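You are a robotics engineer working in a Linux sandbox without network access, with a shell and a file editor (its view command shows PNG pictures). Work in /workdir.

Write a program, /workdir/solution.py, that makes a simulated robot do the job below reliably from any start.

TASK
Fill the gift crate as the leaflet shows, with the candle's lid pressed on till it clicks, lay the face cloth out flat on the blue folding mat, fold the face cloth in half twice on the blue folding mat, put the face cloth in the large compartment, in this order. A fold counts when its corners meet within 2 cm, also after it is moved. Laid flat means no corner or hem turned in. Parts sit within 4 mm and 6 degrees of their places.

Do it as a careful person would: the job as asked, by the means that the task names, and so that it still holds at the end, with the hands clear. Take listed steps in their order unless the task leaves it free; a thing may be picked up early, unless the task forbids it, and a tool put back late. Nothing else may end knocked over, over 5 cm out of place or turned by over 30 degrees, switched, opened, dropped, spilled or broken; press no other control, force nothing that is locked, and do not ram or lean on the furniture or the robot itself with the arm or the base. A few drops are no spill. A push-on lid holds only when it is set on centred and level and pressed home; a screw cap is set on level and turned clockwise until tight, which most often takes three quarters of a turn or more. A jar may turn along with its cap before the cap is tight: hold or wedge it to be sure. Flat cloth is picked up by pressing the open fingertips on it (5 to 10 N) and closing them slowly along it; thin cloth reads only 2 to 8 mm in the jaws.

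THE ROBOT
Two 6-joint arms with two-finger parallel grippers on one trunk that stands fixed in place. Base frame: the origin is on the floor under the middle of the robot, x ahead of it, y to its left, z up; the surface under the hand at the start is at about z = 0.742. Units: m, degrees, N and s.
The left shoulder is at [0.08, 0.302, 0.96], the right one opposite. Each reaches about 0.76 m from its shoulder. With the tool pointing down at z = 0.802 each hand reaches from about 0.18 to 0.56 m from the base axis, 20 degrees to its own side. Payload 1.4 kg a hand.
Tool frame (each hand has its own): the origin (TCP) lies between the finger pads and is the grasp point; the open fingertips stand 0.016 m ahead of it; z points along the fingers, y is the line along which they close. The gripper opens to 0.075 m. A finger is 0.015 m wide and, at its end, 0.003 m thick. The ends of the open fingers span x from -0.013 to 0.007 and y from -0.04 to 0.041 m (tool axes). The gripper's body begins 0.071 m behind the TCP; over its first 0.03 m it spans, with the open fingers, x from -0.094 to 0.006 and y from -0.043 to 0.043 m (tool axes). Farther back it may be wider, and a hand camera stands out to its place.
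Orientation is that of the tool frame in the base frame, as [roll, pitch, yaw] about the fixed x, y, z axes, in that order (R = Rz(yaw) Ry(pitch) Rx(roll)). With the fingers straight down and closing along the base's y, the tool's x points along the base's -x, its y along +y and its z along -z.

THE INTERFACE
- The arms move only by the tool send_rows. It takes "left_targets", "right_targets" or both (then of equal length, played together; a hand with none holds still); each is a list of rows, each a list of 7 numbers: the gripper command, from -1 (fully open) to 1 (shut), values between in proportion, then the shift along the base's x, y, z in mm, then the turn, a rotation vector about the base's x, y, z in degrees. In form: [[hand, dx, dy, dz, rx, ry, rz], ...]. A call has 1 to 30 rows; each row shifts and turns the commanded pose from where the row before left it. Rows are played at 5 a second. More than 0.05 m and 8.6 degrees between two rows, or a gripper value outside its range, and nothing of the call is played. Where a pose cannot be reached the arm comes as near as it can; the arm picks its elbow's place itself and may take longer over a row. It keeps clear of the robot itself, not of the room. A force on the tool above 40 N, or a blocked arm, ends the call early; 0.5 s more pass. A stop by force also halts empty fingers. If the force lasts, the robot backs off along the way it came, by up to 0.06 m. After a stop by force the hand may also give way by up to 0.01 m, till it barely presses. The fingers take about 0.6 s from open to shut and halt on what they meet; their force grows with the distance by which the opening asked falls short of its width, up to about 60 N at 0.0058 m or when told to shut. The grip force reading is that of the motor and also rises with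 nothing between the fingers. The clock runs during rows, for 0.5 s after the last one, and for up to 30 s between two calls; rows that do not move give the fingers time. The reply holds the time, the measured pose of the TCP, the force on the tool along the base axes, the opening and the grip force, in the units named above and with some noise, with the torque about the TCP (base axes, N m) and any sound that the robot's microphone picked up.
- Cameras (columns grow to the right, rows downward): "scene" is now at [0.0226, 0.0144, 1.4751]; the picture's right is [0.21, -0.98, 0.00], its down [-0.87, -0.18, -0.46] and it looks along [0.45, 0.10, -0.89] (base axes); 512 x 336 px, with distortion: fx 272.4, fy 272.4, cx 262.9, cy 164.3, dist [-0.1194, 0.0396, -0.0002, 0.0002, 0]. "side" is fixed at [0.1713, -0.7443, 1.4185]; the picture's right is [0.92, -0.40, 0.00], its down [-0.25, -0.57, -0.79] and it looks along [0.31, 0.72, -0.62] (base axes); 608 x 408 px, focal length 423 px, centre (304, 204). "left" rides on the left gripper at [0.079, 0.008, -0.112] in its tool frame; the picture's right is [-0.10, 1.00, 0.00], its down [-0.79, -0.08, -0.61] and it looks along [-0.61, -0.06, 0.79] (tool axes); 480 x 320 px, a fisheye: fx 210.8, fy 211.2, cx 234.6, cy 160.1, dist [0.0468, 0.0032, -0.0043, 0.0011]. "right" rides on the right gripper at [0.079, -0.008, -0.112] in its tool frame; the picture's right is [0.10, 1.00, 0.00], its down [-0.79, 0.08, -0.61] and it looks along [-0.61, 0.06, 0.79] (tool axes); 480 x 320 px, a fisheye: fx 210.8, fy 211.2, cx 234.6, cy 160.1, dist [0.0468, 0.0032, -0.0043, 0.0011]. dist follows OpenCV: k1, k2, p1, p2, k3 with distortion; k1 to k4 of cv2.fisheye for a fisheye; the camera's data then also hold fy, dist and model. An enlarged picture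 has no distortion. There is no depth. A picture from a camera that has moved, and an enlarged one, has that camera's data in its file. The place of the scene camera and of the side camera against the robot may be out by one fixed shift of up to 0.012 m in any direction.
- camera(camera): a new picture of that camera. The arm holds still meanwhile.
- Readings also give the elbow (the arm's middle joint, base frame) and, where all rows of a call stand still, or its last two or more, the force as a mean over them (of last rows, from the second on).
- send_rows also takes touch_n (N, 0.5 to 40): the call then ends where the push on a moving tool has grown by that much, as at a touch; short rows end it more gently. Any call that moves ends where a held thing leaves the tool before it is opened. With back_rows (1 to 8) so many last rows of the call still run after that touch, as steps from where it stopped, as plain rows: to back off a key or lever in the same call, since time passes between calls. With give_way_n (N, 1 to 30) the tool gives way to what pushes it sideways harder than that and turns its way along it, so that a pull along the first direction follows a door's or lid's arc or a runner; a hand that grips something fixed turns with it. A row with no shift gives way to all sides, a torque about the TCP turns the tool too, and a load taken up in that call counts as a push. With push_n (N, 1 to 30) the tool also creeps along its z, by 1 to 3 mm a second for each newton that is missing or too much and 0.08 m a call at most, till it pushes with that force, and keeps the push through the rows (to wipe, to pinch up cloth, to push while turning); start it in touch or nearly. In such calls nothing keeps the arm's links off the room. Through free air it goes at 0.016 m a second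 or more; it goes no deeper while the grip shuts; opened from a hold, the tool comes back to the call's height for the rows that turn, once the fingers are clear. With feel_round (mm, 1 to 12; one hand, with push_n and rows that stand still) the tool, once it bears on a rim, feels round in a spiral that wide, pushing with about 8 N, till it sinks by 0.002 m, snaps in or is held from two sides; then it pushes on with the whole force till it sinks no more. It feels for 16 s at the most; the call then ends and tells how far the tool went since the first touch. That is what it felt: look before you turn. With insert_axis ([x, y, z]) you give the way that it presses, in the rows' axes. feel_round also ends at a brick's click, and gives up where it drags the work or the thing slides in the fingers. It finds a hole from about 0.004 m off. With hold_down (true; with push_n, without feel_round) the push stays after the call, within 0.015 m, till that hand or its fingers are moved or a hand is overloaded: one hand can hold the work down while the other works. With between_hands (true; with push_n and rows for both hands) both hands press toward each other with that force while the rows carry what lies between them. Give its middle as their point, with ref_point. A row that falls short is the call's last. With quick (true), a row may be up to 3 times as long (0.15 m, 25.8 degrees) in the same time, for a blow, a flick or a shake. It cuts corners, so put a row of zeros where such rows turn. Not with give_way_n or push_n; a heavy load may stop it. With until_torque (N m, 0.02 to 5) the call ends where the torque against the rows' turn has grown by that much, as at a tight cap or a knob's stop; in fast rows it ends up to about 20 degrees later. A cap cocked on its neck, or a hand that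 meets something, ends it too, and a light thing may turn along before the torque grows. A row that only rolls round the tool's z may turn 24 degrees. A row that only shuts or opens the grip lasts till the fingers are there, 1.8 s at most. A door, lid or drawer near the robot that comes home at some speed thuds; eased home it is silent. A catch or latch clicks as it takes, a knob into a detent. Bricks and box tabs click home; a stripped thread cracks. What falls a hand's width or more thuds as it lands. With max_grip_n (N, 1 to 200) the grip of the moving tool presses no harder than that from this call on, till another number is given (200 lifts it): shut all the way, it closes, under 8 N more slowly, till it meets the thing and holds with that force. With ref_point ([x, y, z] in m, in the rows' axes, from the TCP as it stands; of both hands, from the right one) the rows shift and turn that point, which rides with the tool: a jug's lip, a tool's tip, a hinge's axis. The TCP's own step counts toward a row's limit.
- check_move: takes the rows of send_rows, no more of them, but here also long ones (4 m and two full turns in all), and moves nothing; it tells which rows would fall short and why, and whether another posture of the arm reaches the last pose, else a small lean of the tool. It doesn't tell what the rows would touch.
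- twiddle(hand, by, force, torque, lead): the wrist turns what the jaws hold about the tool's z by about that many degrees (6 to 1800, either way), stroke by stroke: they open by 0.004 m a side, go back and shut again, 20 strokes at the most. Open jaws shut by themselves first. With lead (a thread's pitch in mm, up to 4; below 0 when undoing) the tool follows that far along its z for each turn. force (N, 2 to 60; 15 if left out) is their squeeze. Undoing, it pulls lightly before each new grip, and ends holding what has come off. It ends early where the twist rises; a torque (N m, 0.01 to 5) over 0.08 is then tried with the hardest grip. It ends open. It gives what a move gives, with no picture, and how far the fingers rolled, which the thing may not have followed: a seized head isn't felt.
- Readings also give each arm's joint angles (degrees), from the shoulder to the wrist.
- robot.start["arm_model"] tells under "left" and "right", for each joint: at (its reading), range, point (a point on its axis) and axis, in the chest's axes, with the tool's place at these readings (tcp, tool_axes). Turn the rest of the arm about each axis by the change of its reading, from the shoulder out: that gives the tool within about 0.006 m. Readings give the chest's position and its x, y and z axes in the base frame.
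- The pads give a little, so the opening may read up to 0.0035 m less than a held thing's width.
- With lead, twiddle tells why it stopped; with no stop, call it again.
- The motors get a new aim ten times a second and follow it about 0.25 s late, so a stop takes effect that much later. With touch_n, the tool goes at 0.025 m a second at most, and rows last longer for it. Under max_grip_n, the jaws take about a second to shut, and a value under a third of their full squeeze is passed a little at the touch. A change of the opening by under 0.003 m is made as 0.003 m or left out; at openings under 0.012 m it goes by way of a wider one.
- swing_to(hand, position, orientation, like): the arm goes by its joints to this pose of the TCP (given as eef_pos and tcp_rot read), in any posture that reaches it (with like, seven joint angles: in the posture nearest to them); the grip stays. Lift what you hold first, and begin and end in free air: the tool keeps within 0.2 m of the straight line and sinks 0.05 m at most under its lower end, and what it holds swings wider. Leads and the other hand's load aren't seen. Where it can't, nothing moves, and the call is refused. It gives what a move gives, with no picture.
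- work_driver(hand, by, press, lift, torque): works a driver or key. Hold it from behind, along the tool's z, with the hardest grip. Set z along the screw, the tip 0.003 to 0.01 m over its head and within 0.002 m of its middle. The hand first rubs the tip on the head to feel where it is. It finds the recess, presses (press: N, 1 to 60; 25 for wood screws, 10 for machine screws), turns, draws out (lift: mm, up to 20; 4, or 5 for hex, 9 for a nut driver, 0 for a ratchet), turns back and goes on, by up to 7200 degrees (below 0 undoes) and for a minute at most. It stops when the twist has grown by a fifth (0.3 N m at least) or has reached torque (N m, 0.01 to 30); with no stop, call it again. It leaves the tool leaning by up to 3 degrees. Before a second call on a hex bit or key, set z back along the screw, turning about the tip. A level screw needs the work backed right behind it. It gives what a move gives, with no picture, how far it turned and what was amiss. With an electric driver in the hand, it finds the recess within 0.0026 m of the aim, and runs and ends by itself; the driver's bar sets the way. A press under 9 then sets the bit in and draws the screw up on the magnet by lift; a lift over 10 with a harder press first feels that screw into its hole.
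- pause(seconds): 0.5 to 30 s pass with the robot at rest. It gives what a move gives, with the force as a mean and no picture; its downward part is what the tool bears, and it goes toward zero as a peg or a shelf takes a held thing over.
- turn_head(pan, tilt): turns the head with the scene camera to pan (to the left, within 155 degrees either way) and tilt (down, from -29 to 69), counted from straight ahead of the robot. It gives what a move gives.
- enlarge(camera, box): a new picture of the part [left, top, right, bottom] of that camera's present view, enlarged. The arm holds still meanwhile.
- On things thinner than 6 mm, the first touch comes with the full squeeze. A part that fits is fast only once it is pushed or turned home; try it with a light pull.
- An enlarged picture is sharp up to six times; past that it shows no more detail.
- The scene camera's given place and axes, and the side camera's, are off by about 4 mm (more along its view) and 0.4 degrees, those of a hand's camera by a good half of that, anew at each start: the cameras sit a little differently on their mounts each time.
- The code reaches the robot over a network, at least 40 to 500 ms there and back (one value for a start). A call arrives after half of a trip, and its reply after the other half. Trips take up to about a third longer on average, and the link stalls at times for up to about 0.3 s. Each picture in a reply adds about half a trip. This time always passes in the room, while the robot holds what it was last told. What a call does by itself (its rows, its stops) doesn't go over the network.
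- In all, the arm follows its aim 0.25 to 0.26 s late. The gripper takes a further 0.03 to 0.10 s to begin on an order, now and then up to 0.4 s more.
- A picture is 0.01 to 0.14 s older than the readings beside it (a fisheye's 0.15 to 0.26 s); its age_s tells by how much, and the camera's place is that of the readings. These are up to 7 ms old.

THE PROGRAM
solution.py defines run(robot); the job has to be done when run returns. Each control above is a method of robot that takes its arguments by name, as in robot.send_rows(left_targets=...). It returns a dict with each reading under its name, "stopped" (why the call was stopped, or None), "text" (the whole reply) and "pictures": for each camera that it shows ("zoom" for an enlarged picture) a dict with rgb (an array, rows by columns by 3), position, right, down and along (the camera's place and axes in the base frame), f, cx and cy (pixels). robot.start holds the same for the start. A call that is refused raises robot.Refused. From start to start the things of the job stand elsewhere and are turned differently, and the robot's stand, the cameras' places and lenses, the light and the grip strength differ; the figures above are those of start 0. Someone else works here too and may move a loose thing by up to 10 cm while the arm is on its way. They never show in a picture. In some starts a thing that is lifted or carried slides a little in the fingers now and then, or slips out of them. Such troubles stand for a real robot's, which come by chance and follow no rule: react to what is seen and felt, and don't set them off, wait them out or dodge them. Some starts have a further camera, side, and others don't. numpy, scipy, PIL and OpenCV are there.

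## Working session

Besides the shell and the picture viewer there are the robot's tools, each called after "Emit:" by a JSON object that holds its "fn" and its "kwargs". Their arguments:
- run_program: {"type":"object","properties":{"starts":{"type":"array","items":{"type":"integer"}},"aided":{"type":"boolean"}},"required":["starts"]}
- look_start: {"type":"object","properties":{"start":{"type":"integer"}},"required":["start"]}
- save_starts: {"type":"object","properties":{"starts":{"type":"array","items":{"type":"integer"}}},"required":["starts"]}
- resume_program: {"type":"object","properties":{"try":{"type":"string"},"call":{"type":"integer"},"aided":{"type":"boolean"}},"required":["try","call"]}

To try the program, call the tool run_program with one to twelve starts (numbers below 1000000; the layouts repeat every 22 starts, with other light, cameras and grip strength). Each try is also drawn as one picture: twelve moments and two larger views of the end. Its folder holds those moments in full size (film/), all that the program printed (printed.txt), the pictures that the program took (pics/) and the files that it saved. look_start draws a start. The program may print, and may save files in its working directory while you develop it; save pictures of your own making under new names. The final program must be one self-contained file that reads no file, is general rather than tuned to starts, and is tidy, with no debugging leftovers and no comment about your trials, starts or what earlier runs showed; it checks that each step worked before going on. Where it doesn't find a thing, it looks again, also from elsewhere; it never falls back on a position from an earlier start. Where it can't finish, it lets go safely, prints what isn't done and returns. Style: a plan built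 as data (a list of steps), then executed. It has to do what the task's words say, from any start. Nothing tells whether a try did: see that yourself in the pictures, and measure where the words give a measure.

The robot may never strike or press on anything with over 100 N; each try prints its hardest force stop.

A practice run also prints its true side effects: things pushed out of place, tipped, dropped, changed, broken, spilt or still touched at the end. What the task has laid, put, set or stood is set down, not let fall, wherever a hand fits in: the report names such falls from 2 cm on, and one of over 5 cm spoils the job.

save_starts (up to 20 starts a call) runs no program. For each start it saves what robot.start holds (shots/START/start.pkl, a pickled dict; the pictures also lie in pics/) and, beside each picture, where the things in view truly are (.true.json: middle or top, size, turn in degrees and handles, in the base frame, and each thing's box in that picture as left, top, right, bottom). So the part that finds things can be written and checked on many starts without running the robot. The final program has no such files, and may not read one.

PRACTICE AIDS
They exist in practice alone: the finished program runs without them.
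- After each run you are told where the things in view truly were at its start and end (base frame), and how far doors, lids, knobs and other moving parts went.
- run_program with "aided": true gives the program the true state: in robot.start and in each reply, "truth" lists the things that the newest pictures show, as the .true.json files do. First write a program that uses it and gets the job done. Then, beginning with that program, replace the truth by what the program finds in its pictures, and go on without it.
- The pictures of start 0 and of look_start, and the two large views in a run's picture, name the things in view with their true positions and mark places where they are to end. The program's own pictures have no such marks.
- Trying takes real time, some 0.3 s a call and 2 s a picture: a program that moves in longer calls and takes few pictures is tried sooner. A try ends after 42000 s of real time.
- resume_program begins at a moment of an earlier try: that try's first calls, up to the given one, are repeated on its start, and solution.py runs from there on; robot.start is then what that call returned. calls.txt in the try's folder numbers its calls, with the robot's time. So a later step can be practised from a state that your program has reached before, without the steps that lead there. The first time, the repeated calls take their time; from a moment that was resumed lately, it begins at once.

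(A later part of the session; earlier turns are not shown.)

```bash
cd /workdir; ls; wc -l src/*.py dev/*.py
```

```text
dev
pics
runs
shots
solution.py
src
start0
view
   207 src/a_geom.py
   238 src/b_view.py
   279 src/c_parts.py
   204 src/d_rig.py
   213 src/e_plan.py
   154 src/f_bench.py
   247 src/g_crate.py
    53 dev/base.py
    67 dev/cal0.py
    40 dev/cal1.py
    94 dev/cl.py
    18 dev/col.py
    42 dev/data.py
    34 dev/dry.py
   103 dev/exp1.py
    99 dev/exp2.py
    56 dev/instr.py
    26 dev/job.py
    22 dev/kp.py
    12 dev/lag.py
    23 dev/lag2.py
    15 dev/lay.py
    33 dev/meas.py
    14 dev/mkstate.py
    57 dev/mock.py
    10 dev/mont.py
    71 dev/rig.py
    21 dev/show.py
    38 dev/tr.py
    11 dev/x.py
  2501 total
```

```bash
cd /workdir; cat src/a_geom.py src/d_rig.py
```

```text
"""Packs the bath gift crate as its leaflet shows, then spreads, folds and stows the face cloth.

The grid of the folding mat is the common frame: the head camera and both arms are calibrated
against it, and all poses below are in that frame (close to the base frame), in metres.
"""
from dataclasses import dataclass, field

import cv2
import numpy as np
from scipy import ndimage
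from scipy.spatial import cKDTree

cv2.setNumThreads(1)

HANDS = ("left", "right")
SIDE = {"left": 1.0, "right": -1.0}
EX, EY, UP = np.eye(3)


class Failed(Exception):
    """A step did not work."""


# ---------------------------------------------------------------- poses

def rotation(vector):
    return cv2.Rodrigues(np.asarray(vector, float))[0]


def rotvec(matrix):
    return cv2.Rodrigues(np.ascontiguousarray(matrix))[0].ravel()


def about(axis, degrees):
    return rotation(np.radians(degrees) * np.asarray(axis, float))


def norm(vector):
    return np.sqrt(np.einsum("...i,...i", vector, vector))


def dot(a, b):
    return (a * b).sum(-1)


def unit(vector):
    vector = np.asarray(vector, float)
    return vector / (norm(vector)[..., None] + 1e-12)


def wrap(angle, period=360.0):
    return (angle + period / 2) % period - period / 2


def bearing(vector):
    return np.degrees(np.arctan2(vector[1], vector[0]))


def direction(degrees):
    return np.array([np.cos(np.radians(degrees)), np.sin(np.radians(degrees)), 0.0])


def at_height(point, z):
    return np.array([point[0], point[1], z])


def orthonormal(matrix):
    u, _, vt = np.linalg.svd(matrix)
    return u @ vt


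def attitude(heading, tilt=0.0, roll=0.0):
    """Tool axes with the fingers down, then tilted toward the heading and rolled about themselves."""
    return about(UP, heading) @ about(EY, -tilt) @ np.diag([-1.0, 1.0, -1.0]) @ about(UP, roll)


class Pose:
    """A rigid placement, or an array of them. pose @ pose chains two, pose(points) places points."""

    def __init__(self, p=(0, 0, 0), R=None):
        self.p = np.array(p, float)
        self.R = np.eye(3) if R is None else R

    def __matmul__(self, other):
        return Pose((self.R @ other.p[..., None])[..., 0] + self.p, self.R @ other.R)

    def __call__(self, points):
        return np.asarray(points, float) @ self.R.swapaxes(-1, -2) + (self.p[:, None] if self.p.ndim > 1 else self.p)

    def __getitem__(self, index):
        return Pose(self.p[index], self.R[index])

    def inv(self):
        return Pose(-self.R.T @ self.p, self.R.T)

    def local(self, points):
        return (np.asarray(points, float) - self.p) @ self.R

    def shifted(self, offset):
        return Pose(self.p + offset, self.R)

    def raised(self, height):
        return self.shifted(UP * height)

    def at_height(self, z):
        return Pose(at_height(self.p, z), self.R)

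    def nudged(self, twist):
        """Moved by a shift and a rotation vector, both in its own axes."""
        return Pose(self(twist[:3]), self.R @ rotation(twist[3:6]))

    def twist_to(self, other):
        return np.r_[self.local(other.p), rotvec(self.R.T @ other.R)]

    def toward(self, other, share):
        return self.nudged(share * self.twist_to(other))

    def angle_to(self, other):
        return np.degrees(norm(rotvec(self.R.T @ other.R)))

    @property
    def yaw(self):
        return bearing(self.R[:, 0])

    @property
    def lean(self):
        return np.degrees(np.arccos(np.clip(self.R[2, 2], -1, 1)))


def level(point, yaw=0.0):
    return Pose(point, about(UP, yaw))


def stack(poses):
    return Pose([pose.p for pose in poses], np.array([pose.R for pose in poses]))


# ---------------------------------------------------------------- arm kinematics

class Chain:
    """Closed-form kinematics of one arm (yaw, three pitches, wrist yaw, roll), from its arm model.

    Joint values are in radians, counted from the posture in which the model was given.
    """

    def __init__(self, model, chest):
        used = [i for i, axis in enumerate(model["axis"]) if norm(axis) > 0.5]
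        self.axes = unit(np.array(model["axis"])[used])
        self.points = np.array(model["point"])[used] + chest
        self.tool = Pose(np.array(model["tcp"]) + chest, orthonormal(np.array(model["tool_axes"]).T))
        self.limits = np.radians(np.array(model["range"])[used] - np.array(model["at"])[used, None])
        self.base = self.points[0]
        self.side = unit(at_height(self.axes[1], 0))
        self.axes[1:4] = self.side
        self.axes[5] = self.tool.R[:, 2] * np.sign(self.axes[5] @ self.tool.R[:, 2])
        self.out = np.cross(self.side, UP)
        roll_axis = self.tool.R[:, 2]
        wrist = self.points[5] + roll_axis * ((self.points[4] - self.points[5]) @ roll_axis)
        wrist -= self.side * ((wrist - self.base) @ self.side)
        self.points[4:] = wrist
        self.wrist = self.tool.local(wrist)
        flat = (self.points[1:5] - self.base) @ (UP + 1j * self.out)
        self.shoulder, self.links = flat[0], np.diff(flat)

    def frames(self, q):
        """The tool's pose, and a point and the direction of each joint's axis."""
        R, t = np.eye(3), np.zeros(3)
        points, axes = np.empty((6, 3)), np.empty((6, 3))
        for i in range(6):
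            points[i], axes[i] = R @ self.points[i] + t, R @ self.axes[i]
            R = R @ rotation(self.axes[i] * q[i])
            t = points[i] - R @ self.points[i]
        return Pose(t, R) @ self.tool, points, axes

    def forward(self, q):
        return self.frames(q)[0]

    def inverse(self, pose, zeros=0.0):
        """Joint values for the poses, and the least margin in degrees to a limit or a straight elbow."""
        wrist = pose.R @ self.wrist + pose.p - self.base
        out = unit(wrist * (1, 1, 0))
        side, plane, first_plane = np.cross(UP, out), UP + 1j * out, UP + 1j * self.out
        x, y, z = np.moveaxis(pose.R, -1, 0)
        x0, y0, z0 = self.tool.R.T
        pitch = np.angle(dot(z, plane) / (z0 @ first_plane))
        span = dot(wrist, plane) - self.shoulder - self.links[2] * np.exp(1j * pitch)
        upper, fore = np.abs(self.links[:2])
        cosine = (abs(span) ** 2 - upper ** 2 - fore ** 2) / (2 * upper * fore)
        bend = np.arccos(np.clip(cosine, -1, 0.992))
        lift = np.angle(span) - np.angle(upper + fore * np.exp(1j * bend))
        shoulder = lift - np.angle(self.links[0])
        elbow = lift + bend - np.angle(self.links[1]) - shoulder
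        hinge0 = self.axes[4]
        hinge = (np.conj((hinge0 @ first_plane) * np.exp(1j * pitch))[..., None] * plane).real
        q = np.stack([np.arctan2(out @ self.side, out @ self.out) * self.axes[0, 2],
                      shoulder, elbow, pitch - shoulder - elbow,
                      (np.arcsin(np.clip(dot(z, side), -1, 1)) - np.arcsin(z0 @ self.side))
                      * np.sign(np.cross(hinge0, z0) @ self.side),
                      np.angle((hinge0 @ (x0 + 1j * y0)) / dot(hinge, x + 1j * y)) * np.sign(self.axes[5] @ z0)], -1)
        q = q - zeros
        return q, np.minimum(self.margin(q), np.degrees(bend / 2 - 10 * np.maximum(cosine - 0.992, 0)) - 4)

    def margin(self, q):
        return np.degrees(np.minimum(q - self.limits[:, 0], self.limits[:, 1] - q).min(-1))

    def clip(self, q):
        return np.clip(q, self.limits[:, 0] + 0.003, self.limits[:, 1] - 0.003)


# ---------------------------------------------------------------- the robot

FULL_OPENING = 0.075

# how far a joint's command must lead it before friction lets it move; the elbow follows no such rule
DEAD_BAND = np.radians([0.06, 0.3, -np.inf, 0.4, 0.35, 0.4])


def read_pose(reply, hand):
    roll, pitch, yaw = reply[hand + "_tcp_rot"]
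    return Pose(reply[hand + "_eef_pos"], about(UP, yaw) @ about(EY, pitch) @ about(EX, roll))


class Arm:
    """One arm: its readings, its standing command, its load, and the map from readings to true poses.

    The map has zero errors of the joints, sag of the pitch joints under the hand's weight,
    a shift of the arm's base, and the seat of the hand camera.
    """

    PRIOR = np.r_[np.radians([0.7, 0.7, 0.7, 4, 1.5, 4]), 0.01, 0.01, 0.04,
                  [0.015] * 3, [0.004] * 3, np.radians([0.3] * 3)]
    USUAL = np.r_[np.zeros(8), 0.055, np.zeros(9)]

    def __init__(self, hand, start):
        self.hand = hand
        self.chain = Chain(start["arm_model"][hand], np.array(start["chest position"]))
        self.update(start)
        self.command, self.lead, self.adrift = self.reading, np.zeros(6), False
        self.width = FULL_OPENING
        self.load = self.held = None
        self.lens = View(start["pictures"][hand])
        self.nominal_mount = self.reading.inv() @ self.lens.reported
        self.errors = self.USUAL.copy()
        self.sightings = []

    def update(self, reply):
        self.reading = read_pose(reply, self.hand)
        self.opening = reply[self.hand + "_opening"]
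        self.force = np.array(reply.get(self.hand + "_mean force", reply[self.hand + "_wrist_force"]))

    def _bend(self, q, errors):
        pose, points, axes = self.chain.frames(q)
        levers = np.cross(axes[1:4], pose((-0.04, 0, -0.13)) - points[1:4]) @ -UP
        return errors[:6] + np.r_[0, errors[6:9] * (levers - (0.35, 0.25, 0.07)), 0, 0]

    def _true(self, q, errors):
        return self.chain.forward(q + self._bend(q, errors)).shifted(errors[9:12])

    def pose_at(self, q):
        """The true pose of the tool at these motor angles."""
        return self._true(q, self.errors)

    def joints_for(self, pose):
        """Motor angles that bring the tool truly to the pose, or near it, and the margin left in degrees."""
        q, margin = self.chain.inverse(pose.shifted(-self.errors[9:12]), self.errors[:6])
        return self.chain.clip(q + self.errors[:6] - self._bend(q, self.errors)), margin

    def margin(self, poses):
        return self.chain.inverse(poses.shifted(-self.errors[9:12]), self.errors[:6])[1]

    @property
    def pose(self):
        return self.pose_at(self.chain.inverse(self.reading)[0])

    @property
    def aim(self):
        return self.pose_at(self.chain.inverse(self.command)[0] - self.lead)

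    @property
    def camera(self):
        return self.pose @ self.nominal_mount.nudged(self.errors[12:])

    def learn(self, camera):
        """Refits the map with the camera's true pose at the present readings."""
        self.sightings.append((self.chain.inverse(self.reading)[0], camera))
        noise = np.repeat([0.0006, np.radians(0.15)], 3)

        def misfit(errors):
            back = self.nominal_mount.nudged(errors[12:]).inv()
            return np.concatenate([self._true(q, errors).twist_to(seen @ back) / noise for q, seen in self.sightings])

        self.errors = solve(misfit, self.PRIOR, self.errors, spread=6.0, rounds=3, usual=self.USUAL)

    def lead_toward(self, pose):
        """Sets the lead that each joint's command needs for the tool to come to rest at the pose."""
        now = self.chain.inverse(self.reading)[0]
        lag = np.clip(self.chain.inverse(self.command)[0] - now, -0.02, 0.02)
        step = self.joints_for(pose)[0] - now
        self.lead = np.where(np.abs(step) > 4e-4, np.sign(step) * np.maximum(np.sign(step) * lag, DEAD_BAND), lag)


class Rig:
    """Moves the arms to true poses and takes pictures with known camera poses."""

    def __init__(self, robot):
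        self.robot = robot
        self.arms = {hand: Arm(hand, robot.start) for hand in HANDS}
        self.head = View(robot.start["pictures"]["scene"])
        self.head_seat = Pose()
        self.reply = robot.start
        self.gains = dict.fromkeys(("scene",) + HANDS, 1.0)

    def call(self, control, **arguments):
        try:
            reply = getattr(self.robot, control)(**arguments)
        except self.robot.Refused as refusal:
            raise Failed(f"the robot refused {control}: {refusal}") from None
        if "left_eef_pos" in reply:
            self.reply = reply
            for arm in self.arms.values():
                arm.update(reply)
        return reply

    def turn_head(self, pan, tilt):
        self.call("turn_head", pan=float(pan), tilt=float(tilt))
        self.head = self.look("scene")
        return self.head

    def balance(self, camera, view, table_points):
        gains = view.white_balance(table_points)
        view.tint(gains)
        self.gains[camera] = self.gains[camera] * gains

    def place_camera(self, camera, view):
        view.pose = view.reported @ self.head_seat if camera == "scene" else self.arms[camera].camera
        return view

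    def look(self, camera, at=None, margin=0.0):
        """A picture of the camera's whole view, or an enlarged one of the points `at` with a margin."""
        arm = self.arms.get(camera)
        if at is None:
            picture = self.call("camera", camera=camera)["pictures"][camera]
        else:
            lens, at = self.place_camera(camera, arm.lens if arm else self.head), np.atleast_2d(at)
            pixels, pad = lens.project(at), (margin * lens.focal[0] / norm(at - lens.pose.p))[:, None]
            low = np.clip((pixels - pad).min(0), 0, lens.size - 30)
            high = np.clip((pixels + pad).max(0), low + 30, lens.size)
            picture = self.call("enlarge", camera=camera, box=[int(x) for x in (*low, *high)])["pictures"]["zoom"]
        view = View(picture, self.gains[camera])
        if arm:
            arm.reading = view.reported @ arm.nominal_mount.inv()
        return self.place_camera(camera, view)

    def play(self, commands, rest=0, widths=None, **options):
        """Sends each hand through a list of motor poses, its jaws going evenly to `widths`, then rests some rows.

        Returns why it stopped early, if it did.
        """
        rows = {}
        for hand, poses in commands.items():
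            arm = self.arms[hand]
            ramp = np.linspace(arm.width, (widths or {}).get(hand, arm.width), len(poses) + 1)[1:]
            arm.width = (widths or {}).get(hand, arm.width)
            grips = np.clip(1 - 2 * np.r_[ramp, [arm.width] * rest] / FULL_OPENING, -1, 1)
            steps = [np.r_[(b.p - a.p) * 1000, np.degrees(rotvec(b.R @ a.R.T))]
                     for a, b in zip([arm.command] + poses, poses)] + [np.zeros(6)] * rest
            rows[hand + "_targets"] = np.c_[grips, steps].tolist()
        for first in range(0, len(grips), 30):
            reply = self.call("send_rows", **{key: r[first:first + 30] for key, r in rows.items()}, **options)
            stopped = reply["stopped"] or ("out of reach" if "out of reach" in reply["text"] else None)
            if stopped or "push_n" in options:
                for hand in commands:
                    arm = self.arms[hand]
                    arm.command, arm.lead, arm.adrift = arm.reading, np.zeros(6), True
                return stopped
        for hand, poses in commands.items():
            if poses:
                self.arms[hand].command = poses[-1]
        return None

    def move(self, paths, speed=0.23, rest=0, rows=1, **options):
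        """Moves the hands together through their lists of true poses; returns why it stopped early, if it did."""
        paths = {hand: [self.arms[hand].aim] + (path if isinstance(path, list) else [path])
                 for hand, path in paths.items()}
        commands = {hand: [] for hand in paths}
        for leg in range(1, max(len(path) for path in paths.values())):
            ends = {hand: (path[min(leg - 1, len(path) - 1)], path[min(leg, len(path) - 1)])
                    for hand, path in paths.items()}
            count = int(np.ceil(max(max(norm(b.p - a.p) / (0.2 * speed), a.angle_to(b) / 8, rows)
                                    for a, b in ends.values())))
            for hand, (a, b) in ends.items():
                arm = self.arms[hand]
                commands[hand] += [arm.chain.forward(arm.joints_for(a.toward(b, i / count))[0] + arm.lead)
                                   for i in range(1, count + 1)]
        return self.play(commands, rest, **options)

    def steer(self, arm, pose, speed=0.1, **options):
        """A fine move that allows for the joints' friction."""
        arm.lead_toward(pose)
        return self.move({arm.hand: pose}, speed, **options)

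    def take_bearings(self, arm):
        """In free air, fixes a standing command that a stop or a push has left unknown."""
        if arm.adrift:
            hand, before = arm.hand, self.reply
            self.call("swing_to", hand=hand, position=before[hand + "_eef_pos"], orientation=before[hand + "_tcp_rot"],
                      like=before[hand + "_joint angles"])
            arm.command, arm.lead, arm.adrift = read_pose(before, hand), np.zeros(6), False

    def grip(self, widths, rows=1, **options):
        return self.play({hand: [] for hand in widths}, rows, widths, **options)
```

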